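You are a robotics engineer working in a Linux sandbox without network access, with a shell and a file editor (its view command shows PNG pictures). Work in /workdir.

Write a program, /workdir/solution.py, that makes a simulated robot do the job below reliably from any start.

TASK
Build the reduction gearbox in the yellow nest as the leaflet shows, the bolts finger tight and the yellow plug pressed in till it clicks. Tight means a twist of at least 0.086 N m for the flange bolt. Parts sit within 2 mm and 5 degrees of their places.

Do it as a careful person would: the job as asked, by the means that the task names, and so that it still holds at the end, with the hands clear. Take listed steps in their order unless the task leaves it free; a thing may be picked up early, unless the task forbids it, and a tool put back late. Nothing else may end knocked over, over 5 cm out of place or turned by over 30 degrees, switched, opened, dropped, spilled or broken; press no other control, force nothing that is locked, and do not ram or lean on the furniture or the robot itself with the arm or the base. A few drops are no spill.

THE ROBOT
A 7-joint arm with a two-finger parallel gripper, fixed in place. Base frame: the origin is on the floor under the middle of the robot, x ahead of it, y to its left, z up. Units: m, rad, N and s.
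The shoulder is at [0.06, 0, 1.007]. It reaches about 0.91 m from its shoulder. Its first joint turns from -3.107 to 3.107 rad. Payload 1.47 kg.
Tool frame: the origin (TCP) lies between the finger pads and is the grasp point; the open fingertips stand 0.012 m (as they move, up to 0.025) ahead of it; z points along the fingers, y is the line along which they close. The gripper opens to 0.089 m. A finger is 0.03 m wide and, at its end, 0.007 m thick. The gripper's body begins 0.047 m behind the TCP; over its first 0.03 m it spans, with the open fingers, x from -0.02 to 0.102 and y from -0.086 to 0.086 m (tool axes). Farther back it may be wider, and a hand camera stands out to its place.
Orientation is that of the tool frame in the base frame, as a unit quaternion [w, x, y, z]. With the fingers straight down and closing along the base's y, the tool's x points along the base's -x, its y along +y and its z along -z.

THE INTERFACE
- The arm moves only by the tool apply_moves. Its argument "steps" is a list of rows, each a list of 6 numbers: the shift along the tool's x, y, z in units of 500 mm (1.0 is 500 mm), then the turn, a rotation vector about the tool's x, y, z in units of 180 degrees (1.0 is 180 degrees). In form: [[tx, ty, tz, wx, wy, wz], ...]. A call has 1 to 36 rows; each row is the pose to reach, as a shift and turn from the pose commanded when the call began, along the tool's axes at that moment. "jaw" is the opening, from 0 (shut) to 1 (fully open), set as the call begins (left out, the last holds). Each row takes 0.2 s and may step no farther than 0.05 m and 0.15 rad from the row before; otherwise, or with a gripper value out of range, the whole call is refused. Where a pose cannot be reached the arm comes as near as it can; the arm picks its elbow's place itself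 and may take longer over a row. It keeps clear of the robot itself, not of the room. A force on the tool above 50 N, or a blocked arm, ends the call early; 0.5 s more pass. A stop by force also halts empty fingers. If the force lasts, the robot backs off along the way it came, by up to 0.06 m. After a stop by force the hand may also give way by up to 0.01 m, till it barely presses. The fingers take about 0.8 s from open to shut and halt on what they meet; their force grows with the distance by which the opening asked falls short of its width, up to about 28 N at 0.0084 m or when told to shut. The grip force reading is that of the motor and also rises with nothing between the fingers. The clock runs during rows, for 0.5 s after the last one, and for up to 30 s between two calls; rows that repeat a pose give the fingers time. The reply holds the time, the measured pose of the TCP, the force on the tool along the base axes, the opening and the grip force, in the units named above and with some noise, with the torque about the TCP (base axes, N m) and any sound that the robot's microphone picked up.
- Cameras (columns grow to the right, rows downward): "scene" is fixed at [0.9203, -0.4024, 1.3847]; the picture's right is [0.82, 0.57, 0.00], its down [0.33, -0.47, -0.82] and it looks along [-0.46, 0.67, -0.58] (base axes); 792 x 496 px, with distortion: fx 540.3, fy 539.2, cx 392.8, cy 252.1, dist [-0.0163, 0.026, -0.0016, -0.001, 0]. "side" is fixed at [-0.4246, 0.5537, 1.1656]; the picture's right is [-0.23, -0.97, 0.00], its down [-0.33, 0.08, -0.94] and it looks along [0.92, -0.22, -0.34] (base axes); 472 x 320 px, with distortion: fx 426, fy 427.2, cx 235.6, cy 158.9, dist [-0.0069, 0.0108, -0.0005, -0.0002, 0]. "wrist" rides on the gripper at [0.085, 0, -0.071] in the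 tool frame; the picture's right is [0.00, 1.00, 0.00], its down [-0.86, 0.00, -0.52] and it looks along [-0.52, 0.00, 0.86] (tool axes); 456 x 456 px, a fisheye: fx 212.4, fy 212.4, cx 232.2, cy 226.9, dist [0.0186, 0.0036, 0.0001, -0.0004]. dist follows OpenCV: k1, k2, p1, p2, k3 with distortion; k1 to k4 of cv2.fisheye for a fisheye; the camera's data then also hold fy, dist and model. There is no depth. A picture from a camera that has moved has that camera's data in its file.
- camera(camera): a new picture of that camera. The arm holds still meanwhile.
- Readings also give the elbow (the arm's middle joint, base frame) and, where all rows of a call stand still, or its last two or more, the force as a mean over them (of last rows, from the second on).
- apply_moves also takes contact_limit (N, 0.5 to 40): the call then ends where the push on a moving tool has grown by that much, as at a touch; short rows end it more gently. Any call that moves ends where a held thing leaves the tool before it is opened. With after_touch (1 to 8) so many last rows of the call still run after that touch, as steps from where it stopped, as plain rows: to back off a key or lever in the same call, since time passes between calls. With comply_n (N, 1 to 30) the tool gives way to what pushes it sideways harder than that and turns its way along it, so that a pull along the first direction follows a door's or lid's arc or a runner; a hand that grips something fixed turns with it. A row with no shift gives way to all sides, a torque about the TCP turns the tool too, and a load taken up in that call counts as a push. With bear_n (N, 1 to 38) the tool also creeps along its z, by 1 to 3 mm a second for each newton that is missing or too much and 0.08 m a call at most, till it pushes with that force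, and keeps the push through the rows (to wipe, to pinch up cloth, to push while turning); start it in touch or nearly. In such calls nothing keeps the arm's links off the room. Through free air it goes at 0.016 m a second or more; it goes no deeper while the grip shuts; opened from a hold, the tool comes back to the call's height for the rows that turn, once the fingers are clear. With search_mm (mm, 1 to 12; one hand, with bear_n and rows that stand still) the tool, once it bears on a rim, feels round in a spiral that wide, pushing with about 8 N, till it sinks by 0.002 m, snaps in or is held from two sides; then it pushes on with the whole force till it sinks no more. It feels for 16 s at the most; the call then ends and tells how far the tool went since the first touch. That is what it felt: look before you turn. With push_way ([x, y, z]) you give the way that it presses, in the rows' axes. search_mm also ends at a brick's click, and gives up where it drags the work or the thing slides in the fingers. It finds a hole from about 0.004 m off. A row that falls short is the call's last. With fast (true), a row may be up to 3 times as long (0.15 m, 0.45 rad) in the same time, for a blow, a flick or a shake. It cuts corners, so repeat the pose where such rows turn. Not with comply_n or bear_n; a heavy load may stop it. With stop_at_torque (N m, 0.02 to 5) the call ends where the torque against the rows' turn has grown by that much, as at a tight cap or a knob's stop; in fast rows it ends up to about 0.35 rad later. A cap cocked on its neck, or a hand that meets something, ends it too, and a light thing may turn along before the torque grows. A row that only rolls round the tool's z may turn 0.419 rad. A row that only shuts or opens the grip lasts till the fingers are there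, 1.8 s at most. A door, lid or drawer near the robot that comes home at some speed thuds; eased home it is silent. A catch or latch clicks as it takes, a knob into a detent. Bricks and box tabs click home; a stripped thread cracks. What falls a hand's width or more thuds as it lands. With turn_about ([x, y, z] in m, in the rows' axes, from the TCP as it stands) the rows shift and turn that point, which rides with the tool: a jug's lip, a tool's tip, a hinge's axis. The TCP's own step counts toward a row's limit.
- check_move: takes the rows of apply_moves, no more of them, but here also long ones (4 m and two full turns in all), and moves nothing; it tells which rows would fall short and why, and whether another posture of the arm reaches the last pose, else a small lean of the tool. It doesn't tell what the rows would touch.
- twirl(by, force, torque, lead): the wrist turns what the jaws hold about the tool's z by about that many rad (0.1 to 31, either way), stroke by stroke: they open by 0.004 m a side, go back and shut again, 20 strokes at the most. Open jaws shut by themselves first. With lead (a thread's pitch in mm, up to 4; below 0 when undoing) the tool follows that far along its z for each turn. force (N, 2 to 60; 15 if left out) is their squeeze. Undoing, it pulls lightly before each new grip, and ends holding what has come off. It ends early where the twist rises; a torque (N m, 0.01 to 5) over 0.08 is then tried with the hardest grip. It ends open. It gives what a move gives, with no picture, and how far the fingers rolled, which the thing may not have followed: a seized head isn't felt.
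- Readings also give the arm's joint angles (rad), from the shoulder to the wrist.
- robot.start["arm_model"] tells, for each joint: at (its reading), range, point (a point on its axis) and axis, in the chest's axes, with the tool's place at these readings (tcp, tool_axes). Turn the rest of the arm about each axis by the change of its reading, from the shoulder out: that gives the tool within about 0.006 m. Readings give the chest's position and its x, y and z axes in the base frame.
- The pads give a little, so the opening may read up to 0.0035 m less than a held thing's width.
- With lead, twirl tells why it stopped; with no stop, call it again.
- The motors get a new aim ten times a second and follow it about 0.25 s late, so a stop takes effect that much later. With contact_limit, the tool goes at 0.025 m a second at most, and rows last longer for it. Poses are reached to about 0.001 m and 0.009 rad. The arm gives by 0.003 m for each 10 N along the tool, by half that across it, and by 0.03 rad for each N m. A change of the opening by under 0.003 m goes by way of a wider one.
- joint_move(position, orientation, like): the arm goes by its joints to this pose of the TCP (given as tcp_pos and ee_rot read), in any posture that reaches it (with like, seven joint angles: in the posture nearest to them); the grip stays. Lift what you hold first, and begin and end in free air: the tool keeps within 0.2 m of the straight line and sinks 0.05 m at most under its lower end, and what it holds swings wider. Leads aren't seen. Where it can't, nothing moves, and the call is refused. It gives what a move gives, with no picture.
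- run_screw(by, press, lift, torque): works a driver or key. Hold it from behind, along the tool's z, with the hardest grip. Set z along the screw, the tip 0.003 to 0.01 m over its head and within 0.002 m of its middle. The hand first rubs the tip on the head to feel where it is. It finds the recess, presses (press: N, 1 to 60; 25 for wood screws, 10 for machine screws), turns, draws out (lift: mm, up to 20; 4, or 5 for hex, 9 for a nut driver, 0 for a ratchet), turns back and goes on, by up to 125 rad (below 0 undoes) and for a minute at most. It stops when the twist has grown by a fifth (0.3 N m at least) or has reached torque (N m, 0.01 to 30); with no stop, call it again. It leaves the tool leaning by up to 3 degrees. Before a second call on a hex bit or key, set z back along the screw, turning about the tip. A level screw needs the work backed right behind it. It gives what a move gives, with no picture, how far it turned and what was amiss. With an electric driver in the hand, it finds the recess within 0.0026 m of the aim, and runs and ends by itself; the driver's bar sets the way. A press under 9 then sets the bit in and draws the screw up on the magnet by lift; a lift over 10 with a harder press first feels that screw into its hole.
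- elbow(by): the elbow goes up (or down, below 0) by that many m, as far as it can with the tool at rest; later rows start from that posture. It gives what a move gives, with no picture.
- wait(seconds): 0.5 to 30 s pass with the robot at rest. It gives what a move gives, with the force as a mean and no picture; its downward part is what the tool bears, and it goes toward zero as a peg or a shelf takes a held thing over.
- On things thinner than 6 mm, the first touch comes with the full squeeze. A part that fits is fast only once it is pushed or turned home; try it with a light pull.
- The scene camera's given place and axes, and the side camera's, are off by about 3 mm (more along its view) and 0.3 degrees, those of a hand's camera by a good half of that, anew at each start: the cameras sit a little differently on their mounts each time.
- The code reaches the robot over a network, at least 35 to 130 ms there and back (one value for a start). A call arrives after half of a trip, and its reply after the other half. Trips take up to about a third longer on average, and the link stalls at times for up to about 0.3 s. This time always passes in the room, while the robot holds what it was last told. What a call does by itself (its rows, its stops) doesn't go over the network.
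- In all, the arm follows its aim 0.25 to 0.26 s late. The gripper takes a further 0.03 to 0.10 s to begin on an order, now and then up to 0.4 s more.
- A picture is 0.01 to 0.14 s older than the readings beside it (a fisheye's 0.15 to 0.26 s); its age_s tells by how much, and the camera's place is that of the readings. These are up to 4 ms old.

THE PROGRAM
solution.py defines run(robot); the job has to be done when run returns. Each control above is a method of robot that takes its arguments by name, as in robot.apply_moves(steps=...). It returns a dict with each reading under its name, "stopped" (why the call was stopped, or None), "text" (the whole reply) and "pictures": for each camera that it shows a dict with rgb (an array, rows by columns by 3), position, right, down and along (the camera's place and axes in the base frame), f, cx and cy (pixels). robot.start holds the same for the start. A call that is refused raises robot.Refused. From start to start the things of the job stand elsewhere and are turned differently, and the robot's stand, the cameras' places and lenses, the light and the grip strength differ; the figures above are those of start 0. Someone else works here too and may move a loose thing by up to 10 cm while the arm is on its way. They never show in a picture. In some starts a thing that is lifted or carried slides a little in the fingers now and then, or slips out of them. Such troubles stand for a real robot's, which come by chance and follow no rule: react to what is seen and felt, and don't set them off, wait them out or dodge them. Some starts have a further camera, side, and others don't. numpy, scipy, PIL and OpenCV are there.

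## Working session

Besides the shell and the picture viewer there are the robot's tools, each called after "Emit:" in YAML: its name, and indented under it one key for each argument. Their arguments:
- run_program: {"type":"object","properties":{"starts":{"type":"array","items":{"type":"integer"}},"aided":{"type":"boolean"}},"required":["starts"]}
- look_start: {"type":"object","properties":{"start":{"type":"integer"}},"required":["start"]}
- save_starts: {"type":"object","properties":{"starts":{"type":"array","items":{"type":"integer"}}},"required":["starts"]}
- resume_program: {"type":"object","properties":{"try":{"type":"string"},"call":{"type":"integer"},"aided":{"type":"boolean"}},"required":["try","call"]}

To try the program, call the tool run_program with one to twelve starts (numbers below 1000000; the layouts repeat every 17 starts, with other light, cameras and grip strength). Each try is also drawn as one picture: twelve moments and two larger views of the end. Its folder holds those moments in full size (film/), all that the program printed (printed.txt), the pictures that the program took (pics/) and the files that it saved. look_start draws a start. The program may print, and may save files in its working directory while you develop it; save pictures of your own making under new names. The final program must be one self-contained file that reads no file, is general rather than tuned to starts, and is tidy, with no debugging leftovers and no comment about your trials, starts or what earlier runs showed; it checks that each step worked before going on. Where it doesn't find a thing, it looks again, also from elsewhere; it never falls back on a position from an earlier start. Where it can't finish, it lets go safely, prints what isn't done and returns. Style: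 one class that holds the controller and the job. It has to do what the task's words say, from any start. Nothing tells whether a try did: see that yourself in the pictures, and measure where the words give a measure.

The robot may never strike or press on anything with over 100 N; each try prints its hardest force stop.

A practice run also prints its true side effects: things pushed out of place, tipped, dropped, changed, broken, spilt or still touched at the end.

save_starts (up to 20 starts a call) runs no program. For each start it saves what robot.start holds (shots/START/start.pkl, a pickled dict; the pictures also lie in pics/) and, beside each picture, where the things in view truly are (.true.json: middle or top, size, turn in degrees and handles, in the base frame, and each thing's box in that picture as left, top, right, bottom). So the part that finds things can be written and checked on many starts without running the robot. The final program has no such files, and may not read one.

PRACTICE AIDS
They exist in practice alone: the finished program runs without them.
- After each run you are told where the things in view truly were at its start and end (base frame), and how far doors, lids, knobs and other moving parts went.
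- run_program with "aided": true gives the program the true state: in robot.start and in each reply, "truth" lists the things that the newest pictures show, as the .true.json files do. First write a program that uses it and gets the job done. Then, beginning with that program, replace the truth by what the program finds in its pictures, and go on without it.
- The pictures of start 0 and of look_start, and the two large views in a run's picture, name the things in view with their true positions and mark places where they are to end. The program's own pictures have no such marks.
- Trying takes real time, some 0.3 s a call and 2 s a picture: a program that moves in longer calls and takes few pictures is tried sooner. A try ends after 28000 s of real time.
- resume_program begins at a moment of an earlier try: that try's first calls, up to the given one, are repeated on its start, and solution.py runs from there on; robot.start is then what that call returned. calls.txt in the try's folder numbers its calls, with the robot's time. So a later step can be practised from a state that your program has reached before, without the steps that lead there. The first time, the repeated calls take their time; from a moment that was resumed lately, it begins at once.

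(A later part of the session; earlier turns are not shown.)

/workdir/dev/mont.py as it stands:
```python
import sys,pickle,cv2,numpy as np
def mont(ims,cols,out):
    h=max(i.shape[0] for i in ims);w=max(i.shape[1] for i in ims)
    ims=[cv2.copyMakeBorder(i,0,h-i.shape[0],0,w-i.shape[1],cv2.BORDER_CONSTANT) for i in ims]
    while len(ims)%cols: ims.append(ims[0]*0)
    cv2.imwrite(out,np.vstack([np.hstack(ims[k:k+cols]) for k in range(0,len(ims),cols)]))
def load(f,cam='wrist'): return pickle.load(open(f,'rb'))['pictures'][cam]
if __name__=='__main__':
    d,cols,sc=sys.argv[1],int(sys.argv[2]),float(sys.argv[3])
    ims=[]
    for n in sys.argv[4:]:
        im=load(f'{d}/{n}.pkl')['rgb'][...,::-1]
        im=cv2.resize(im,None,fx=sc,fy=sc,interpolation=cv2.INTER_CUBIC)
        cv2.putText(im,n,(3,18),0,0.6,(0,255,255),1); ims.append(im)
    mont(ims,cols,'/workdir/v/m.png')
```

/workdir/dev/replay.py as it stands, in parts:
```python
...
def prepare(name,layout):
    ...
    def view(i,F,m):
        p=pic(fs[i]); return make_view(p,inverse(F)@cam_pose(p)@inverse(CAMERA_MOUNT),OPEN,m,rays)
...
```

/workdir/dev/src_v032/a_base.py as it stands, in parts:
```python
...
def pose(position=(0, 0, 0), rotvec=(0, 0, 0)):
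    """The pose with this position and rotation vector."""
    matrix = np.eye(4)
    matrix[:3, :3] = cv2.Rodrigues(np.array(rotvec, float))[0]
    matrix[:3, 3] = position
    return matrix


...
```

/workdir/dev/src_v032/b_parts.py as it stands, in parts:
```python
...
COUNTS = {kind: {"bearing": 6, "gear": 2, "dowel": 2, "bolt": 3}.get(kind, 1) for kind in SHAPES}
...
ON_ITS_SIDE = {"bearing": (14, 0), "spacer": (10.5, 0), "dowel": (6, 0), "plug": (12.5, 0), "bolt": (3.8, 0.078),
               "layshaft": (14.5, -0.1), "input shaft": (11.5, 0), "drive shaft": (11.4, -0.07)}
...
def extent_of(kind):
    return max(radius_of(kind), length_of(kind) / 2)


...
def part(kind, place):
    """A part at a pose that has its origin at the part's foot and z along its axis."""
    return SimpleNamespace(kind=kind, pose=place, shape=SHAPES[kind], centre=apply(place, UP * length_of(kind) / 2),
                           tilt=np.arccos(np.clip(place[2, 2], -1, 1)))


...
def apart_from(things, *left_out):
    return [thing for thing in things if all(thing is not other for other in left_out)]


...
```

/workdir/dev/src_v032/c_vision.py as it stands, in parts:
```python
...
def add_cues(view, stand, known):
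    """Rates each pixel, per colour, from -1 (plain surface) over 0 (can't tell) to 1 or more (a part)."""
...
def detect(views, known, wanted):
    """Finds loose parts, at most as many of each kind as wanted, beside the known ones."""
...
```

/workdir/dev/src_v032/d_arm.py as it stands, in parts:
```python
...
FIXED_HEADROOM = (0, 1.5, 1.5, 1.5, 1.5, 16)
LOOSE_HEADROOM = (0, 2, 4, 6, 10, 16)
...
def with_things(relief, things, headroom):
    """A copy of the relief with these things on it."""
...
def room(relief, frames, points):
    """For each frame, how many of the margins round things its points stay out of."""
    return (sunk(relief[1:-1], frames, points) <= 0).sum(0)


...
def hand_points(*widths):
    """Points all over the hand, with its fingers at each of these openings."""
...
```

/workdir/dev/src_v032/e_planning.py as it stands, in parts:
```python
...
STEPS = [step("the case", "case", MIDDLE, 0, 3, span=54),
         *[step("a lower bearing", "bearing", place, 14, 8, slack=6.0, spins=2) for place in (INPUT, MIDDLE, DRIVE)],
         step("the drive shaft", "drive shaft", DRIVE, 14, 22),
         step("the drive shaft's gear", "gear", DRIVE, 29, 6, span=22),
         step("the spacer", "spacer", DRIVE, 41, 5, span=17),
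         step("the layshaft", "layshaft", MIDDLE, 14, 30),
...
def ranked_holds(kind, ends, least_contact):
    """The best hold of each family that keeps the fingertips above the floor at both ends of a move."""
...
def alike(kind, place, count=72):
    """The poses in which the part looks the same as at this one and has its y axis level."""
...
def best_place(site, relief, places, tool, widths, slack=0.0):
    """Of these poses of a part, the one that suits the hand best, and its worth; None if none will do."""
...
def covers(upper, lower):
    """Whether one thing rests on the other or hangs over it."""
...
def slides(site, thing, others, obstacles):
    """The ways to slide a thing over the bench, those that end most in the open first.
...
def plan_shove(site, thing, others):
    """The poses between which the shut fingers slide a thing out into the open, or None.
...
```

Emit:
run_program:
  starts: [153,171,189,207,225,243]

```text
start 153: the program ran to its end; ended at 1433 s after 602 calls; force stops 0; side effects: none; picture: runs/032_start153/film.png
truly, at the start (base frame, m): lower reducer case middle [0.308, 0.446, 0.743], turned -51.0 degrees; reducer cover middle [0.47, 0.515, 0.757], turned -133.0 degrees; sealed ball bearing middle [0.664, 0.051, 0.736], turned -94.0 degrees; sealed ball bearing middle [0.433, 0.327, 0.736], turned -47.0 degrees; sealed ball bearing middle [0.46, 0.194, 0.736], turned 135.0 degrees; sealed ball bearing middle [0.697, 0.335, 0.736], turned -40.0 degrees; sealed ball bearing middle [0.55, 0.218, 0.736], turned -82.0 degrees; sealed ball bearing middle [0.592, 0.14, 0.736], turned -161.0 degrees; splined input shaft middle [0.529, 0.369, 0.786], turned -107.0 degrees; short layshaft middle [0.731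, 0.011, 0.759], turned -51.0 degrees; plain drive shaft middle [0.788, 0.155, 0.784], turned -45.0 degrees; reducer gear middle [0.232, 0.575, 0.736], turned 27.0 degrees; reducer gear middle [0.349, 0.687, 0.736], turned -135.0 degrees; brass spacer tube middle [0.387, 0.592, 0.739], turned 121.0 degrees; black dowel middle [0.67, 0.366, 0.741], turned -121.0 degrees; black dowel middle [0.798, 0.223, 0.741], turned -2.0 degrees
truly, at the end (base frame, m): lower reducer case middle [0.552, 0.368, 0.755], turned -45.0 degrees; reducer cover middle [0.552, 0.368, 0.795], turned -45.0 degrees; sealed ball bearing middle [0.525, 0.393, 0.762], turned -142.0 degrees; sealed ball bearing middle [0.551, 0.366, 0.807], turned -126.0 degrees; sealed ball bearing middle [0.578, 0.34, 0.807], turned 114.0 degrees; sealed ball bearing middle [0.525, 0.393, 0.808], turned 84.0 degrees; sealed ball bearing middle [0.578, 0.34, 0.762], turned -144.0 degrees; sealed ball bearing middle [0.551, 0.366, 0.762], turned 139.0 degrees; splined input shaft middle [0.525, 0.393, 0.8], turned -161.0 degrees; short layshaft middle [0.551, 0.366, 0.785], turned -100.0 degrees; plain drive shaft middle [0.578, 0.34, 0.8], turned -13.0 degrees; reducer gear middle [0.578, 0.34, 0.777], turned -5.0 degrees; reducer gear middle [0.551, 0.367, 0.793], turned -89.0 degrees; brass spacer tube middle [0.578, 0.34, 0.792], turned 104.0 degrees; black dowel middle [0.592, 0.382, 0.767], turned -107.0 degrees; black dowel middle [0.504, 0.362, 0.767], turned -20.0 degrees
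Setback: the bearing could not be gripped.
Setback: the cover slipped out of the fingers.
The gearbox is built, with its bolts tight and its plug in.

start 171: the program ran to its end; ended at 1286 s after 536 calls; force stops 0; side effects: none; picture: runs/032_start171/film.png
truly, at the start (base frame, m): lower reducer case middle [0.17, 0.419, 0.743], turned 94.0 degrees; reducer cover middle [0.238, 0.601, 0.757], turned -52.0 degrees; sealed ball bearing middle [0.413, 0.205, 0.736], turned -10.0 degrees; sealed ball bearing middle [0.408, 0.13, 0.736], turned 82.0 degrees; sealed ball bearing middle [0.555, 0.028, 0.736], turned -58.0 degrees; sealed ball bearing middle [0.265, 0.32, 0.736], turned -59.0 degrees; sealed ball bearing middle [0.344, 0.23, 0.736], turned -75.0 degrees; sealed ball bearing middle [0.505, 0.402, 0.736], turned 4.0 degrees; splined input shaft middle [0.377, 0.309, 0.786], turned 31.0 degrees; short layshaft middle [0.46, 0.107, 0.759], turned -84.0 degrees; plain drive shaft middle [0.611, 0.191, 0.784], turned -45.0 degrees; reducer gear middle [0.084, 0.57, 0.736], turned -10.0 degrees; reducer gear middle [0.204, 0.774, 0.736], turned -154.0 degrees; brass spacer tube middle [0.306, 0.514, 0.739], turned 133.0 degrees; black dowel middle [0.37, 0.398, 0.753], turned -166.0 degrees; black dowel middle [0.494, 0.061, 0.741], turned -144.0 degrees
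truly, at the end (base frame, m): lower reducer case middle [0.374, 0.403, 0.755], turned -45.0 degrees; reducer cover middle [0.374, 0.404, 0.795], turned -45.0 degrees; sealed ball bearing middle [0.373, 0.402, 0.807], turned 81.0 degrees; sealed ball bearing middle [0.347, 0.428, 0.762], turned -160.0 degrees; sealed ball bearing middle [0.373, 0.402, 0.762], turned 71.0 degrees; sealed ball bearing middle [0.399, 0.375, 0.762], turned 22.0 degrees; sealed ball bearing middle [0.4, 0.375, 0.807], turned -23.0 degrees; sealed ball bearing middle [0.346, 0.428, 0.808], turned 114.0 degrees; splined input shaft middle [0.347, 0.429, 0.8], turned 97.0 degrees; short layshaft middle [0.373, 0.402, 0.785], turned 21.0 degrees; plain drive shaft middle [0.4, 0.375, 0.8], turned -10.0 degrees; reducer gear middle [0.4, 0.376, 0.777], turned -11.0 degrees; reducer gear middle [0.373, 0.402, 0.793], turned -108.0 degrees; brass spacer tube middle [0.4, 0.376, 0.792], turned 49.0 degrees; black dowel middle [0.326, 0.398, 0.767], turned -28.0 degrees; black dowel middle [0.414, 0.417, 0.767], turned -110.0 degrees
Setback: the bearing could not be gripped.
The gearbox is built, with its bolts tight and its plug in.

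start 189: the program ran to its end; ended at 1570 s after 712 calls; force stops 0; side effects: none; picture: runs/032_start189/film.png
truly, at the start (base frame, m): lower reducer case middle [0.201, 0.505, 0.743], turned -52.0 degrees; reducer cover middle [0.281, 0.605, 0.757], turned -47.0 degrees; sealed ball bearing middle [0.355, 0.262, 0.736], turned -129.0 degrees; sealed ball bearing middle [0.338, 0.327, 0.736], turned -19.0 degrees; sealed ball bearing middle [0.768, 0.337, 0.736], turned 16.0 degrees; sealed ball bearing middle [0.644, 0.014, 0.736], turned 53.0 degrees; sealed ball bearing middle [0.723, 0.277, 0.736], turned -29.0 degrees; sealed ball bearing middle [0.546, 0.123, 0.736], turned -67.0 degrees; splined input shaft middle [0.577, 0.178, 0.774], turned -160.0 degrees; short layshaft middle [0.607, 0.05, 0.759], turned 115.0 degrees; plain drive shaft middle [0.682, 0.191, 0.784], turned -45.0 degrees; reducer gear middle [0.344, 0.718, 0.736], turned 105.0 degrees; reducer gear middle [0.167, 0.688, 0.736], turned 169.0 degrees; brass spacer tube middle [0.41, 0.291, 0.739], turned 79.0 degrees; black dowel middle [0.636, 0.129, 0.741], turned -118.0 degrees; black dowel middle [0.411, 0.351, 0.753], turned -83.0 degrees
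truly, at the end (base frame, m): lower reducer case middle [0.445, 0.403, 0.755], turned -46.0 degrees; reducer cover middle [0.444, 0.404, 0.795], turned -46.0 degrees; sealed ball bearing middle [0.47, 0.374, 0.762], turned 144.0 degrees; sealed ball bearing middle [0.418, 0.428, 0.762], turned 65.0 degrees; sealed ball bearing middle [0.417, 0.429, 0.808], turned 50.0 degrees; sealed ball bearing middle [0.444, 0.401, 0.762], turned -174.0 degrees; sealed ball bearing middle [0.444, 0.402, 0.807], turned 78.0 degrees; sealed ball bearing middle [0.47, 0.374, 0.807], turned -87.0 degrees; splined input shaft middle [0.417, 0.428, 0.8], turned -83.0 degrees; short layshaft middle [0.444, 0.402, 0.785], turned -121.0 degrees; plain drive shaft middle [0.47, 0.374, 0.8], turned -16.0 degrees; reducer gear middle [0.444, 0.402, 0.793], turned 158.0 degrees; reducer gear middle [0.47, 0.374, 0.777], turned 112.0 degrees; brass spacer tube middle [0.47, 0.374, 0.792], turned 87.0 degrees; black dowel middle [0.397, 0.398, 0.767], turned -115.0 degrees; black dowel middle [0.485, 0.417, 0.767], turned -83.0 degrees
Setback: the bearing slipped out of the fingers.
Setback: the bearing slipped out of the fingers.
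Setback: the cover or a part near it is not where it was.
Setback: the bolt slipped out of the fingers.
The gearbox is built, with its bolts tight and its plug in.

start 207: the program ran to its end; ended at 1081 s after 557 calls; force stops 0; side effects: none; picture: runs/032_start207/film.png
truly, at the start (base frame, m): lower reducer case middle [0.159, 0.568, 0.743], turned -49.0 degrees; reducer cover middle [0.27, 0.719, 0.757], turned -48.0 degrees; sealed ball bearing middle [0.368, 0.368, 0.736], turned 138.0 degrees; sealed ball bearing middle [0.68, 0.389, 0.736], turned 133.0 degrees; sealed ball bearing middle [0.225, 0.461, 0.736], turned -95.0 degrees; sealed ball bearing middle [0.405, 0.299, 0.736], turned -30.0 degrees; sealed ball bearing middle [0.491, 0.226, 0.736], turned -114.0 degrees; sealed ball bearing middle [0.569, 0.199, 0.736], turned -9.0 degrees; splined input shaft middle [0.267, 0.603, 0.774], turned -172.0 degrees; short layshaft middle [0.73, 0.308, 0.759], turned 23.0 degrees; plain drive shaft middle [0.646, 0.297, 0.784], turned -45.0 degrees; reducer gear middle [0.13, 0.767, 0.736], turned -59.0 degrees; reducer gear middle [0.028, 0.665, 0.736], turned -141.0 degrees; brass spacer tube middle [0.305, 0.417, 0.739], turned 52.0 degrees; black dowel middle [0.468, 0.593, 0.741], turned -123.0 degrees; black dowel middle [0.456, 0.497, 0.753], turned 80.0 degrees
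truly, at the end (base frame, m): lower reducer case middle [0.409, 0.509, 0.755], turned -45.0 degrees; reducer cover middle [0.27, 0.719, 0.757], turned -48.0 degrees; sealed ball bearing middle [0.382, 0.534, 0.762], turned -137.0 degrees; sealed ball bearing middle [0.68, 0.389, 0.736], turned 133.0 degrees; sealed ball bearing middle [0.408, 0.508, 0.762], turned -30.0 degrees; sealed ball bearing middle [0.434, 0.481, 0.762], turned 64.0 degrees; sealed ball bearing middle [0.491, 0.226, 0.736], turned -114.0 degrees; sealed ball bearing middle [0.569, 0.199, 0.736], turned -9.0 degrees; splined input shaft middle [0.267, 0.603, 0.774], turned -172.0 degrees; short layshaft middle [0.73, 0.308, 0.759], turned 23.0 degrees; plain drive shaft middle [0.545, 0.53, 0.738], turned -113.0 degrees; reducer gear middle [0.13, 0.767, 0.736], turned -59.0 degrees; reducer gear middle [0.028, 0.665, 0.736], turned -141.0 degrees; brass spacer tube middle [0.305, 0.417, 0.739], turned 52.0 degrees; black dowel middle [0.468, 0.593, 0.741], turned -123.0 degrees; black dowel middle [0.473, 0.288, 0.741], turned 110.0 degrees
Setback: the drive shaft slipped out of the fingers.
Setback: the drive shaft is not to be seen, or lay where it could not be taken.
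Setback: the drive shaft is not to be seen, or lay where it could not be taken.
Setback: the drive shaft is not to be seen, or lay where it could not be taken.
Setback: the drive shaft is not to be seen, or lay where it could not be taken.
Setback: the drive shaft is not to be seen, or lay where it could not be taken.
Setback: the drive shaft is not to be seen, or lay where it could not be taken.
Setback: the drive shaft is not to be seen, or lay where it could not be taken.
Setback: the drive shaft is not to be seen, or lay where it could not be taken.
Giving up, because the drive shaft is not to be seen, or lay where it could not be taken. Not done: fit the drive shaft, fit the drive shaft's gear, fit the spacer, fit the layshaft, fit the layshaft's gear, fit the input shaft, fit an upper bearing, fit an upper bearing, fit an upper bearing, fit a dowel, fit a dowel, fit the cover, fit a bolt, fit a bolt, fit a bolt, tighten a bolt, tighten a bolt, tighten a bolt, fit the plug.

start 225: the program ran to its end; ended at 1280 s after 525 calls; force stops 0; side effects: none; picture: runs/032_start225/film.png
truly, at the start (base frame, m): lower reducer case middle [0.133, 0.421, 0.743], turned -85.0 degrees; reducer cover middle [0.223, 0.733, 0.757], turned 45.0 degrees; sealed ball bearing middle [0.328, 0.521, 0.736], turned 75.0 degrees; sealed ball bearing middle [0.311, 0.27, 0.736], turned 67.0 degrees; sealed ball bearing middle [0.207, 0.273, 0.736], turned -25.0 degrees; sealed ball bearing middle [0.613, 0.125, 0.736], turned -149.0 degrees; sealed ball bearing middle [0.649, 0.178, 0.736], turned 104.0 degrees; sealed ball bearing middle [0.679, 0.366, 0.736], turned 110.0 degrees; splined input shaft middle [0.386, 0.415, 0.786], turned -168.0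 degrees; short layshaft middle [0.379, 0.081, 0.759], turned 63.0 degrees; plain drive shaft middle [0.54, 0.191, 0.784], turned -45.0 degrees; reducer gear middle [0.126, 0.773, 0.736], turned -117.0 degrees; reducer gear middle [0.011, 0.593, 0.736], turned 37.0 degrees; brass spacer tube middle [0.235, 0.214, 0.739], turned 4.0 degrees; black dowel middle [0.373, 0.17, 0.741], turned 45.0 degrees; black dowel middle [0.484, 0.388, 0.741], turned 143.0 degrees
truly, at the end (base frame, m): lower reducer case middle [0.303, 0.404, 0.755], turned -45.0 degrees; reducer cover middle [0.303, 0.404, 0.795], turned -45.0 degrees; sealed ball bearing middle [0.302, 0.402, 0.807], turned 146.0 degrees; sealed ball bearing middle [0.276, 0.428, 0.762], turned 53.0 degrees; sealed ball bearing middle [0.329, 0.375, 0.762], turned -48.0 degrees; sealed ball bearing middle [0.302, 0.402, 0.762], turned -137.0 degrees; sealed ball bearing middle [0.276, 0.428, 0.808], turned -8.0 degrees; splined input shaft middle [0.276, 0.428, 0.8], turned -112.0 degrees; short layshaft middle [0.303, 0.402, 0.785], turned 179.0 degrees; plain drive shaft middle [0.329, 0.375, 0.8], turned -9.0 degrees; reducer gear middle [0.303, 0.402, 0.793], turned -91.0 degrees; reducer gear middle [0.329, 0.375, 0.777], turned -3.0 degrees; brass spacer tube middle [0.329, 0.376, 0.792], turned 9.0 degrees; black dowel middle [0.256, 0.397, 0.767], turned -164.0 degrees; flange bolt middle [0.33, 0.333, 0.797], turned 107.0 degrees; flange bolt middle [0.253, 0.451, 0.797], turned 64.0 degrees
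Setback: the bearing could not be gripped.
The gearbox is built, with its bolts tight and its plug in.

start 243: the program ran to its end; ended at 1741 s after 781 calls; force stops 0; side effects: none; picture: runs/032_start243/film.png
truly, at the start (base frame, m): lower reducer case middle [0.131, 0.497, 0.743], turned -41.0 degrees; reducer cover middle [0.216, 0.597, 0.757], turned -45.0 degrees; sealed ball bearing middle [0.211, 0.358, 0.736], turned 105.0 degrees; sealed ball bearing middle [0.266, 0.33, 0.736], turned 96.0 degrees; sealed ball bearing middle [0.566, 0.325, 0.736], turned -70.0 degrees; sealed ball bearing middle [0.572, 0.041, 0.736], turned -12.0 degrees; sealed ball bearing middle [0.47, 0.122, 0.736], turned 130.0 degrees; sealed ball bearing middle [0.351, 0.205, 0.736], turned -20.0 degrees; splined input shaft middle [0.322, 0.404, 0.786], turned 175.0 degrees; short layshaft middle [0.465, 0.459, 0.759], turned 61.0 degrees; plain drive shaft middle [0.611, 0.191, 0.784], turned -45.0 degrees; reducer gear middle [0.022, 0.576, 0.736], turned 131.0 degrees; reducer gear middle [0.092, 0.662, 0.736], turned -177.0 degrees; brass spacer tube middle [0.409, 0.131, 0.739], turned -135.0 degrees; black dowel middle [0.432, 0.392, 0.753], turned 92.0 degrees; black dowel middle [0.686, 0.233, 0.741], turned 120.0 degrees
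truly, at the end (base frame, m): lower reducer case middle [0.374, 0.403, 0.755], turned -46.0 degrees; reducer cover middle [0.374, 0.403, 0.795], turned -46.0 degrees; sealed ball bearing middle [0.347, 0.428, 0.762], turned 172.0 degrees; sealed ball bearing middle [0.4, 0.374, 0.762], turned 166.0 degrees; sealed ball bearing middle [0.374, 0.401, 0.762], turned 28.0 degrees; sealed ball bearing middle [0.347, 0.428, 0.808], turned 111.0 degrees; sealed ball bearing middle [0.374, 0.401, 0.807], turned -119.0 degrees; sealed ball bearing middle [0.4, 0.374, 0.807], turned 50.0 degrees; splined input shaft middle [0.347, 0.428, 0.8], turned -137.0 degrees; short layshaft middle [0.374, 0.401, 0.785], turned 116.0 degrees; plain drive shaft middle [0.4, 0.374, 0.8], turned -15.0 degrees; reducer gear middle [0.4, 0.375, 0.777], turned 84.0 degrees; reducer gear middle [0.374, 0.401, 0.793], turned -169.0 degrees; brass spacer tube middle [0.4, 0.374, 0.792], turned -153.0 degrees; black dowel middle [0.327, 0.397, 0.767], turned -68.0 degrees; black dowel middle [0.415, 0.416, 0.767], turned 140.0 degrees
Setback: the bearing slipped out of the fingers.
Setback: the layshaft slipped out of the fingers.
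Setback: the bolt slipped out of the fingers.
Setback: the bolt slipped out of the fingers.
The gearbox is built, with its bolts tight and its plug in.
```

View /workdir/runs/032_start207/film.png

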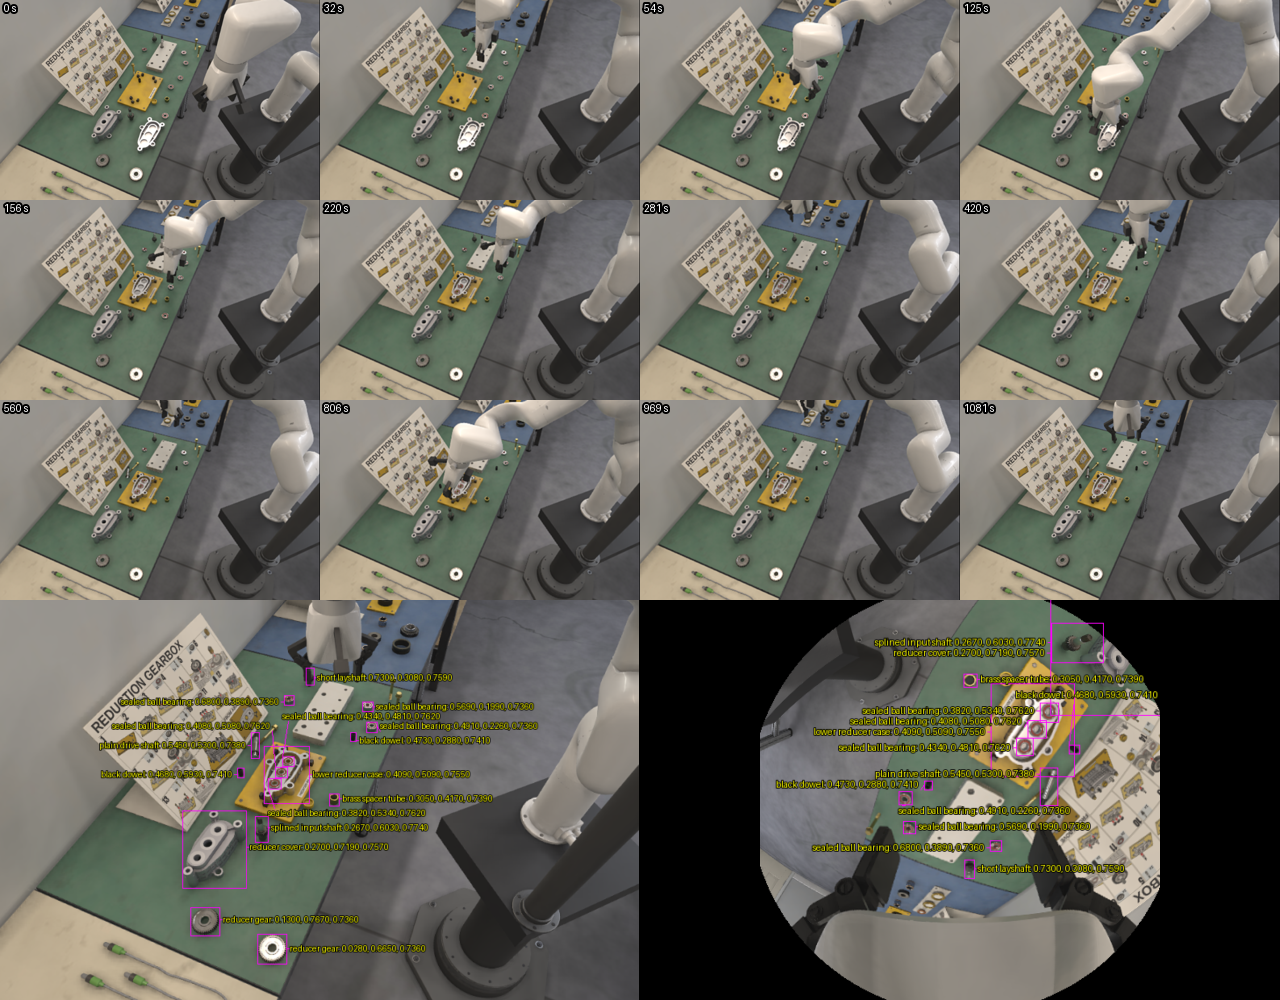

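```bash
cd /workdir; ls runs/032_start207 | head; head -3 runs/032_start207/calls.txt | cut -c1-250; cat dev/seq.py | head -30; cat dev/t57.py
```

```text
calls.txt
film
film.png
pics
printed.txt
solution.py
1 0.7 s camera
2 4.1 s apply_moves
3 5.0 s joint_move
import sys,glob,re,cv2; sys.path.insert(0,'/workdir/dev')
from mont import mont
d=glob.glob(f'/workdir/runs/{sys.argv[1]}*')[0]
L=[l.split() for l in open(d+'/calls.txt')]
f=sorted(glob.glob(d+'/pics/*wrist.png'),key=lambda s:int(s.split('/')[-1].split('_')[0]))
segs=[];cur=''
for l in L[1:]:
    c={'apply_moves':'m','joint_move':'J','camera':'C','elbow':'','twirl':'T'}[l[3]]
    if c=='C': segs.append((cur,l[1])); cur=''
    else: cur+=c
f=f[len(f)-len(segs):]
if len(sys.argv)==2:
    print(' '.join(f'{i}:{len(s)}' if s!='mJm' else '.' for i,(s,t) in enumerate(segs)))
else:
    ims=[]
    for i in map(int,sys.argv[2:]):
        im=cv2.imread(f[i])[:380,20:440].copy(); cv2.putText(im,f'{i} {segs[i][1]}s',(3,370),0,0.6,(0,255,255),1); ims.append(im)
    mont(ims,3,'/workdir/v/m.png')
from ds import *
def tourviews(run,last):
    V=[runview(run,n,False) for n in range(last-11,last+1)]; P=V[-1].P; built=V[-1].built
    for v in V: add_cues(v,P['stand'],built)
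    return V,built,with_things(bare_relief(P['stand']),built,FIXED_HEADROOM),P
def tr(V,kind):
    out={}
    for v in V:
        for t in v.P['truth']:
            c=apply(inverse(v.P['bench']),np.array(t['centre'])*1e3)
            if NAMES.get(t['name'],t['name'].split()[-1])==kind and abs(c[0])<100 and abs(c[1])<70: out[tuple(c.round())]=t.get('tilt',0)
    return out
if __name__=='__main__':
    run=sys.argv[1]
    for a in sys.argv[2:]:
        last,kind=a.split(':'); V,built,R,P=tourviews(run,int(last)); t0=time.time(); S=stray_guesses(V,built,R,kind)
        print(a,len(built),'true',[(*map(int,k),t) for k,t in tr(V,kind).items()],'%.0fs'%(time.time()-t0))
        for t in sorted(S,key=lambda t:-t.score)[:3]: print('    ',t.centre.round(),'tilt%.0f c%.2f e%.2f s%.0f a%.0f'%(np.degrees(t.tilt),t.colour,t.edges,t.score,t.area))
```

```bash
cd /workdir && python3 dev/seq.py 032_start207; tail -12 dev/replay.py; cat > dev/t58.py <<'E'
from replay import *
R=prepare('032_start207',3); print(R.n,R.site.arm.shoulder,R.stand)
case=pose((0,0,12)); built=[part(s.kind,case@s.seat) for s in STEPS[:4]]
R.site.relief=with_things(R.site.bare,built,FIXED_HEADROOM)
wanted={k:c-sum(t.kind==k for t in built) for k,c in COUNTS.items()}
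for a in map(int,sys.argv[1:]):
    V=[R.view(i) for i in range(a,a+12)]
    for v in V: add_cues(v,R.stand,built)
    L=detect(V,built,wanted)
    for t in L:
        if t.kind=='drive shaft' or abs(t.centre[0]-80)<100 and t.centre[1]>0: print(a,t.kind,t.centre.round(1),'tilt%.0f'%np.degrees(t.tilt),t.pose[:3,2].round(2),'c%.2f e%.2f'%(t.colour,t.edges))
    pickle.dump((R.site,L,case),open(f'/workdir/data/bad207_{a}.pkl','wb'))
E
```

```text
. . . . . . . . . . . . . 13:10 . 15:11 . 17:11 18:8 19:11 . 21:11 . 23:8 . . . . . . . . . . . 35:5 . . . . . . . . . . . 47:5 . . . . . . . . . . . 59:5 . . . . . . . . . . . 71:5 . . . . . . . . . . . 83:5 . . . . . . . . . . . 95:5 . . . . . . . . . . . 107:5 . . . . . . . . . . .
    case=pose((0,0,12)); built=[part(s.kind,case@s.seat) for s in STEPS[:18]]
    R.site.relief=with_things(R.site.bare,built,FIXED_HEADROOM)
    for a in (63,75,87):
        V=[R.view(i) for i in range(a,a+12)]
        for v in V: add_cues(v,R.stand,built)
        wanted={k:c-sum(t.kind==k for t in built) for k,c in COUNTS.items()}
        L=detect(V,built,wanted)
        print(a,[(t.kind,t.centre.round(),t.pose[:3,2].round(2)) for t in L])
        mv,fin=next_move(R.site,L,STEPS[18],case@STEPS[18].seat); print(mv and show(R.site,mv),fin)
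        if a==63:
            pickle.dump([(t.kind,t.pose) for t in L],open('data/l145.pkl','wb'))
            mont([lab(crop(v,np.array([135,10,4.]),[t for t in L if t.kind=='bolt'],60,300),str(i)) for i,v in enumerate(V)],4,'v/m.png')
```

```bash
cd /workdir && cp solution.py dev/gb.py; time python3 dev/t58.py 23 35 47
```

```text
119 [ 111.97 -606.04  276.8 ] (-220.0, 130.0, 206.0, 347.0)
23 dowel [-19.3 102.2  10.6] tilt0 [0. 0. 1.] c1.02 e0.61
23 bolt [127.8 100.8   6.6] tilt86 [ 0.97 -0.23  0.08] c1.03 e0.36
23 drive shaft [ 80.2 111.4   8.3] tilt94 [ 0.91  0.42 -0.07] c0.92 e0.30
35 dowel [-19.  102.   10.6] tilt0 [0. 0. 1.] c1.12 e0.59
35 bolt [127.8  99.6   6.6] tilt86 [ 0.98 -0.2   0.08] c1.00 e0.33
35 drive shaft [ 80.3 111.2   8.3] tilt94 [ 0.92  0.4  -0.07] c0.96 e0.25
47 dowel [-19.2 102.2  10.6] tilt0 [0. 0. 1.] c1.13 e0.60
47 bolt [127.7 100.7   6.6] tilt86 [ 0.97 -0.21  0.08] c1.01 e0.33
47 drive shaft [ 79.9 111.6   8.3] tilt94 [ 0.91  0.41 -0.07] c0.93 e0.30
real	1m19.357s
user	1m20.343s
sys	0m2.661s
```

```bash
cd /workdir && cat dev/t51.py | head -30; sed -n 1,148p src/e_planning.py; grep -n "LEAFLET" src/*.py | head
```

```text
from t34 import *
bad=[b for f in sys.argv[1:] for b in pickle.load(open(f,'rb'))]; sites={}
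case=pose((0,0,12))
for i,k,L in bad:
    if i not in sites: sites={i:site_of(i)}
    site=sites[i]; loose=[part(*a) for a in L]; t=t1=loose[-1]; todo=STEPS[k]; t0=time.time()
    site.relief=with_things(site.bare,[part(s.kind,case@s.seat) for s in STEPS[:k]],FIXED_HEADROOM); out=[]; final=False
    for n in range(8):
        mv,final=next_move(site,loose,todo,case@todo.seat) if n else (None,False)
        if final: break
        if mv is None:
            t=[o for o in loose if o.kind==todo.kind][-1]; s=plan_shove(site,t,apart_from(loose,t))
            if s is None: break
            d=s[1][:3,3]-s[0][:3,3]; d*=1-7/np.linalg.norm(d); u=moved(t,pose(d)); u=moved(u,pose((0,0,support_height(*u.centre[:2])-support_height(*t.centre[:2]))))
            loose=apart_from(loose,t)+[u]; out.append('S%s a%.0f l%.0f'%(u.centre[:2].round(),(lambda e:e[0]*d[1]-e[1]*d[0])(apply(s[0],(0,0,fingertip(0)))-t.centre)/np.linalg.norm(d),np.degrees(np.arccos(-s[0][2,2].clip(-1,1)))))
        else:
            out.append(mv.thing.kind[:3]); loose=apart_from(loose,mv.thing)+[part(mv.thing.kind,mv.target)]
    print('L',i,k,t1.kind,t1.centre.round(),t1.pose[:3,2].round(1),'ok' if final else 'FAIL',*out,'%.0fs'%(time.time()-t0),flush=True)


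# --------------------------------------------------------------- the leaflet


def step(name, kind, place, foot, tips, span=0, slack=0.0, spins=72, force=8):
    """One step of the leaflet: the part's foot goes to this place and height in the case.

    tips is how far above its foot the fingertips have to stay, span the opening at which they
    can press on its top, slack how far short of its seat they may have to let go of it, spins
    in how many ways it may be turned, and force how hard it is pushed home.
    """
    return SimpleNamespace(name=name, kind=kind, seat=pose((*place, foot)), tips=tips, span=span, slack=slack,
                           spins=spins, force=force)


INPUT, MIDDLE, DRIVE = (-37.5, 0), (0, 0), (37.5, 0)
STEPS = [step("the case", "case", MIDDLE, 0, 3, span=54),
         *[step("a lower bearing", "bearing", place, 14, 8, slack=6.0, spins=2) for place in (INPUT, MIDDLE, DRIVE)],
         step("the drive shaft", "drive shaft", DRIVE, 14, 22),
         step("the drive shaft's gear", "gear", DRIVE, 29, 6, span=22),
         step("the spacer", "spacer", DRIVE, 41, 5, span=17),
         step("the layshaft", "layshaft", MIDDLE, 14, 30),
         step("the layshaft's gear", "gear", MIDDLE, 45, 3, span=22),
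         step("the input shaft", "input shaft", INPUT, 14, 46),
         *[step("an upper bearing", "bearing", place, foot, 3, span=18)
           for place, foot in ((DRIVE, 59), (MIDDLE, 59), (INPUT, 60))],
         *[step("a dowel", "dowel", place, 14, 14) for place in DOWEL_HOLES],
         step("the cover", "cover", MIDDLE, 26, 14),
         *[step("a bolt", "bolt", place, 25.2, 57) for place in BOLT_HOLES],
         step("the plug", "plug", MIDDLE, 74, 8, force=16)]

# ------------------------------------------------------------ planning a move

MAX_LEAN = np.radians(66)
LEANS = np.radians([0, *(sign * angle for sign in (1, -1)
                         for angle in (10, *range(20, 66, 5), 80, 90, 100, 115, 125, 135, 145))])
# Where the pads bear on a casting (x, y, z) and how wide it is there, the best first.
CASTING_GRIPS = {"case": [(18, 7.7, 18, 83.5), (18, 7.7, 23, 83.5)], "cover": [(12, 0, 34, 67), (20, 0, 34, 67)]}
REVERSIBLE = ("bearing", "gear", "spacer", "dowel")
ROOM_WORTH = np.array([-np.inf, 0, 5, 7.5, 9])


def round_holds(kind, lean):
    """Holds on a round part at one lean of the tool to its axis; see holds_on."""
    length = length_of(kind)
    level = np.arange(0.5, length + 0.2)
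    _, _, radius, bottom, top, _ = SHAPES[kind].T
    profile = (radius * ((level[:, None] >= bottom - 0.2) & (level[:, None] <= top + 0.2))).max(1)
    chord = np.array([0, -0.5, 0.5, -0.85, 0.85])[:, None]
    east, up = (grid.ravel() for grid in np.meshgrid(np.arange(-18, 18.1, 1.5),
                                                     np.arange(-14, length + 14, 1 if length < 30 else 2)))
    sideways, upward = chord * profile - east[:, None, None], level - up[:, None, None]
    across = upward * np.sin(lean) - sideways * np.cos(lean)
    behind = upward * np.cos(lean) + sideways * np.sin(lean)
    half = (profile * np.sqrt(1 - chord ** 2) * ((abs(across) < PAD + 1.5) & (behind > -1.5))).max((1, 2))
    touched = (abs(across[:, 0]) < PAD - 1.5) & (abs(behind[:, 0] - 20) < 20) & (profile > half[:, None] - 0.35)
    contact = touched.sum(1)
    offset = (across[:, 0] * touched).sum(1) / contact.clip(1)
    height = (level * touched).sum(1) / contact.clip(1)
    quality = contact.clip(0, 10) - 0.25 * abs(offset) - 0.04 * abs(height - 0.65 * length)
    usable = (contact >= 3) & ((behind * (abs(across) < 42)).max((1, 2)) < 66)
    variant = np.round(offset / (3 if abs(np.sin(2 * lean)) < 0.1 else 8))
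    return np.column_stack([0 * up + lean, 0 * up, variant, east, 0 * up, up, 2 * half, contact, quality])[usable]


@lru_cache(None)
def holds_on(kind):
    """The ways to hold a part, in its own frame.

    Each has the fingertips' pose, the width held, the length of the contact and a quality.
    Holds of one family differ only a little.
    """
    if kind in CASTINGS:
        table = np.array([(lean, spin, rank, *(grip[:3] + 8 * facing(spin, lean)[:3, 2]), grip[3], 10, 10 - rank)
                          for rank, grip in enumerate(CASTING_GRIPS[kind])
                          for lean in LEANS[abs(LEANS) < 0.75] for spin in (0, np.pi)])
    else:
        table = np.vstack([round_holds(kind, lean) for lean in LEANS])
    lean, spin, _, _, _, _, width, contact, quality = table.T
    tips = np.tile(np.eye(4), (len(table), 1, 1))
    tips[:, :3, :3], tips[:, :3, 3] = Rotation.from_euler("ZY", np.c_[spin, np.pi + lean]).as_matrix(), table[:, 3:6]
    family = np.unique(table[:, :3], axis=0, return_inverse=True)[1].ravel()
    return SimpleNamespace(tips=tips, width=width, contact=contact, quality=quality, family=family)


def ranked_holds(kind, ends, least_contact):
    """The best hold of each family that keeps the fingertips above the floor at both ends of a move."""
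    holds = holds_on(kind)
    worth = np.where(holds.contact >= least_contact, holds.quality, -np.inf)
    for places, floor in ends:
        up, base = places[:2, 2, :3].T, places[:2, 2, 3]
        lean = np.arccos((-holds.tips[:, :3, 2] @ up).clip(-1, 1))
        lowest = base + holds.tips[:, :3, 3] @ up - PAD * abs(holds.tips[:, :3, 0] @ up)
        lean = np.where((lowest > floor - 0.01) & (lean < MAX_LEAN), lean, np.inf).min(1)
        worth = worth - 1.0 * (lean > 0.05) - 3 * lean
    order = np.argsort(-worth)[:np.isfinite(worth).sum()]
    widest = 0 if kind in CASTINGS else 2 * radius_of(kind) + 5
    for index in order[np.sort(np.unique(holds.family[order], return_index=True)[1])]:
        width = round(holds.width[index])
        yield SimpleNamespace(tool=holds.tips[index] @ pose((0, 0, -fingertip(width))), width=width, worth=worth[index],
                              approach=min(max(width + 10, widest), OPEN), release=min(max(width + 7, widest), OPEN))


def end_for_end(kind, place):
    return place @ pose((0, 0, length_of(kind)), (0, np.pi, 0))


def spun(place, count):
    return np.array([place @ turned((0, 0, 0), 2 * np.pi * index / count) for index in range(count)])


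def alike(kind, place, count=72):
    """The poses in which the part looks the same as at this one and has its y axis level."""
    if kind in CASTINGS:
        return place[None]
    if abs(place[2, 2]) > 0.95:
        return spun(place, count)
    places = spun(place @ turned((0, 0, 0), bearing_of(place[2])), 2)
    return np.array([*places, *(end_for_end(kind, other) for other in places if kind in REVERSIBLE)])


def best_place(site, relief, places, tool, widths, slack=0.0):
    """Of these poses of a part, the one that suits the hand best, and its worth; None if none will do."""
    tools = places @ tool
    span = shoulder_to_wrist(site.arm, tools)
    strain = np.maximum(stretch(site.arm, tools), stretch(site.arm, raised(tools, 100)) - 4) - REACH
    able = (tools[:, 2, 2] < -np.cos(MAX_LEAN)) & (np.hypot(*span[:, :2].T) > 230) & (strain < 13)
    if not able.any():
        return None
    places, tools, span = places[able], tools[able], span[able]
    twist = wrap(bearing_of(span.T) - bearing_of(tools[:, :2, 1].T) - np.pi / 2)
    worth = ROOM_WORTH[room(relief, raised(tools, slack), hand_points(*widths))] \
        - 0.5 * abs(twist) - (abs(twist) > 2.3) - 0.6 * strain[able].clip(0)
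    for failed in site.failed:
        worth -= 4 * (np.linalg.norm((tools - failed)[:, :2] * (40, 40, 40, 1), axis=(1, 2)) < 20)
    while np.isfinite(worth.max()):
        index = worth.argmax()
        if posture(site.arm, tools[index])[1]:
            return places[index], worth[index]
        worth[(abs(wrap(twist - twist[index])) < 0.15) & (np.linalg.norm(span - span[index], axis=1) < 150)] = -np.inf
    return None


def covers(upper, lower):
    """Whether one thing rests on the other or hangs over it."""
    if upper.centre[2] <= lower.centre[2] or np.linalg.norm(upper.centre - lower.centre) > 130:
        return False
src/a_base.py:33:LEAFLET_WIDTH, LEAFLET_SLOPE, LEAFLET_TOP = 420.0, 1.73, 265.0
src/c_vision.py:37:    border, width = 6, int(LEAFLET_WIDTH / step)
src/c_vision.py:42:    return left - 4, front - 4, left + LEAFLET_WIDTH + 2, TABLE[3] + 5.0
src/c_vision.py:56:    leaflet = np.any([within((stand[0], stand[1] + z / LEAFLET_SLOPE, *stand[2:]), z)
src/c_vision.py:57:                      for z in np.arange(0, min(LEAFLET_TOP, above - 1), 12.0).tolist()], 0)
src/d_arm.py:102:    leaflet = inside(stand, x, y) * ((y - stand[1]) * LEAFLET_SLOPE + 5).clip(0, LEAFLET_TOP)
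```

```bash
cd /workdir && cat > dev/t59.py <<'E'
from t34 import *
site,L,case=pickle.load(open(sys.argv[1],'rb')); kind=sys.argv[2]
t=[o for o in L if o.kind==kind][-1]; others=apart_from(L,t)
print(t.centre,[ (o.kind,covers(o,t)) for o in others if np.linalg.norm(o.centre-t.centre)<130], kind in ON_ITS_SIDE)
starts=alike(t.kind,t.pose)
for name,obs in (('all',others),('none',[])):
    relief=with_things(site.relief,obs,LOOSE_HEADROOM); n=0;ok=[]
    for hold in ranked_holds(kind,[(starts,1.5)],3):
        n+=1
        tools=starts@hold.tool
        r=room(relief,tools,hand_points(hold.approach,hold.width))
        s=best_place(site,relief,starts,hold.tool,(hold.approach,hold.width))
        if r.max()>0: ok.append((round(np.degrees(np.arccos(-(tools[r.argmax()])[2,2]))),r.max(),bool(s),tools[r.argmax()][:3,3].round(),tools[r.argmax()][:3,2].round(2)))
    print(name,n,len(ok)); [print('  ',*o) for o in ok[:12]]
print('slides',len(slides(site,t,others,[o for o in others if extent_of(o.kind)>25])))
print(plan_shove(site,t,others))
E
python3 dev/t59.py data/bad207_23.pkl "drive shaft"; sed -n 110,160p src/d_arm.py
```

```text
[ 80.22 111.41   8.34] [('dowel', np.False_), ('bolt', False)] True
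all 84 0
none 84 0
slides 1
None

def with_things(relief, things, headroom):
    """A copy of the relief with these things on it."""
    relief = relief.copy()
    for thing in things:
        if not hasattr(thing, "patch"):
            span = int(np.hypot(radius_of(thing.kind), length_of(thing.kind) / 2)) + MARGINS[-1] + 2
            east, north = np.round(thing.centre[:2]).astype(int) - AREA[:2]
            cells = np.s_[max(north - span, 0):north + span, max(east - span, 0):east + span]
            x, y = np.broadcast_arrays(AREA_GRID[0][:, cells[1]], AREA_GRID[1][cells[0]])
            above = np.array([*thing.centre[:2], 1e5])
            sight = np.column_stack([x.ravel(), y.ravel(), 0 * x.ravel()]) - above
            sight /= np.linalg.norm(sight, axis=1, keepdims=True)
            tops = above[2] + sight[:, 2] * distance_to(thing, above, sight)[0]
            thing.patch = cells, widened(tops.clip(-100).reshape(x.shape).astype(np.float32), 0 * np.array(MARGINS))
        cells, patch = thing.patch
        for level, extra in enumerate(headroom):
            np.maximum(relief[level][cells], patch[level] + extra, out=relief[level][cells])
    return relief


def sunk(levels, frames, points):
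    """For each level of a relief and each frame, how deep the frame's points lie under the surface."""
    frames = np.asarray(frames, np.float32)
    x, y, z = np.moveaxis(frames[:, :3, :3] @ np.asarray(points, np.float32).T + frames[:, :3, 3:], 1, 0)
    rows, columns = levels.shape[1:]
    cells = (y - AREA[1] + 0.5).astype(np.int32).clip(0, rows - 1) * columns \
        + (x - AREA[0] + 0.5).astype(np.int32).clip(0, columns - 1)
    return np.array([(level.ravel()[cells] - z).max(1) for level in levels])


def room(relief, frames, points):
    """For each frame, how many of the margins round things its points stay out of."""
    return (sunk(relief[1:-1], frames, points) <= 0).sum(0)


@lru_cache(None)
def hand_points(*widths):
    """Points all over the hand, with its fingers at each of these openings."""
    points = []
    for box in BODY_BOXES + [box for width in widths for box in finger_boxes(width)]:
        spacing = 12 if box[5] <= -170 else 8 if box[5] < -45 else 5
        ends = np.reshape(box, (3, 2))
        lines = [np.linspace(low, high, int((high - low) / spacing) + 2) for low, high in ends]
        grid = np.stack(np.meshgrid(*lines), -1)
        points.append(grid[((grid == ends[:, 0]) | (grid == ends[:, 1])).any(-1)])
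    return np.vstack([np.vstack(points), np.vstack(points) * (1, -1, 1)])


def route(arm, relief, start, goal, turn, points, lowest):
    """Rows that take the tool over everything, from above the start to the goal or to a safe height above it.
```

```bash
cd /workdir && python3 dev/seq.py 032_start207 24 28 29; sed -n 20,44p src/c_vision.py; grep -n "def hand_points" -A32 src/*.py | cut -d- -f3- | head -60
```

```text
    """Mask of the pixels that the things cover, widened by a margin."""
    mask = np.zeros_like(view.mask)
    for thing in things:
        rows, columns, _, _, _ = silhouette(view, thing)
        mask[rows, columns] = 1
    return cv2.dilate(mask, disc(margin))


def find_leaflet(views):
    """The rectangle that the leaflet's stand takes up: where no view shows the green table."""
    step = 2.0
    x, y = np.meshgrid(np.arange(-400, 400, step), np.arange(50, 300, step))
    green = np.zeros(x.shape, np.float32)
    for view in views:
        pixels = project(view, np.dstack([x, y, 0 * x]))
        logs = np.log(sample(view.lens["rgb"], pixels) + 6.0)
        green = np.maximum(green, ramp(logs[..., 1] - logs[..., 0], 0.05, 0.11) * sample(view.mask, pixels))
    border, width = 6, int(LEAFLET_WIDTH / step)
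    pattern = np.ones((50, width + 2 * border), np.float32)
    pattern[border:, border:-border] = -1
    _, _, _, (column, row) = cv2.minMaxLoc(cv2.matchTemplate(green.astype(np.float32), pattern, cv2.TM_CCORR))
    left, front = float(x[0, column + border]), float(y[row + border, 0])
    return left - 4, front - 4, left + LEAFLET_WIDTH + 2, TABLE[3] + 5.0


src/d_arm.py:147:def hand_points(*widths):
    """Points all over the hand, with its fingers at each of these openings."""
    points = []
    for box in BODY_BOXES + [box for width in widths for box in finger_boxes(width)]:
        spacing = 12 if box[5] <= -170 else 8 if box[5] < -45 else 5
        ends = np.reshape(box, (3, 2))
        lines = [np.linspace(low, high, int((high - low) / spacing) + 2) for low, high in ends]
        grid = np.stack(np.meshgrid(*lines), -1)
        points.append(grid[((grid == ends[:, 0]) | (grid == ends[:, 1])).any(-1)])
    return np.vstack([np.vstack(points), np.vstack(points) * (1, -1, 1)])


def route(arm, relief, start, goal, turn, points, lowest):
    """Rows that take the tool over everything, from above the start to the goal or to a safe height above it.

    The way is straight, or round the front of the leaflet if that keeps it lower or within reach.
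    Between two different leans the tool passes through the upright, so that the wrist does not flip.
    """
    (swing, heading), (goal_swing, _) = swing_and_heading(start), swing_and_heading(goal)
    swings = np.array([swing, swing * (np.linalg.norm(goal_swing - swing) < 0.3), goal_swing])
    swung = np.r_[0, np.cumsum(np.linalg.norm(np.diff(swings, axis=0), axis=1) + 1e-6)]
    rotation = abs(turn) + swung[-1]

    def tools_at(keys):
        return [pose((x, y, z), [np.interp(done * swung[-1], swung, column) for column in swings.T])
                @ facing(heading + done * turn) for x, y, z, done in keys]

    def resampled(keys, share):
        change = np.diff(keys, axis=0)
        rows = np.maximum(np.linalg.norm(change[:, :3], axis=1) / ROW_SHIFT, change[:, 3] * rotation / ROW_TURN)
        rows = np.r_[0, np.cumsum(rows + 1e-6)]
        marks = np.linspace(0, rows[-1], int(rows[-1] / share) + 2)
        return np.column_stack([np.interp(marks, rows, column) for column in keys.T])
```

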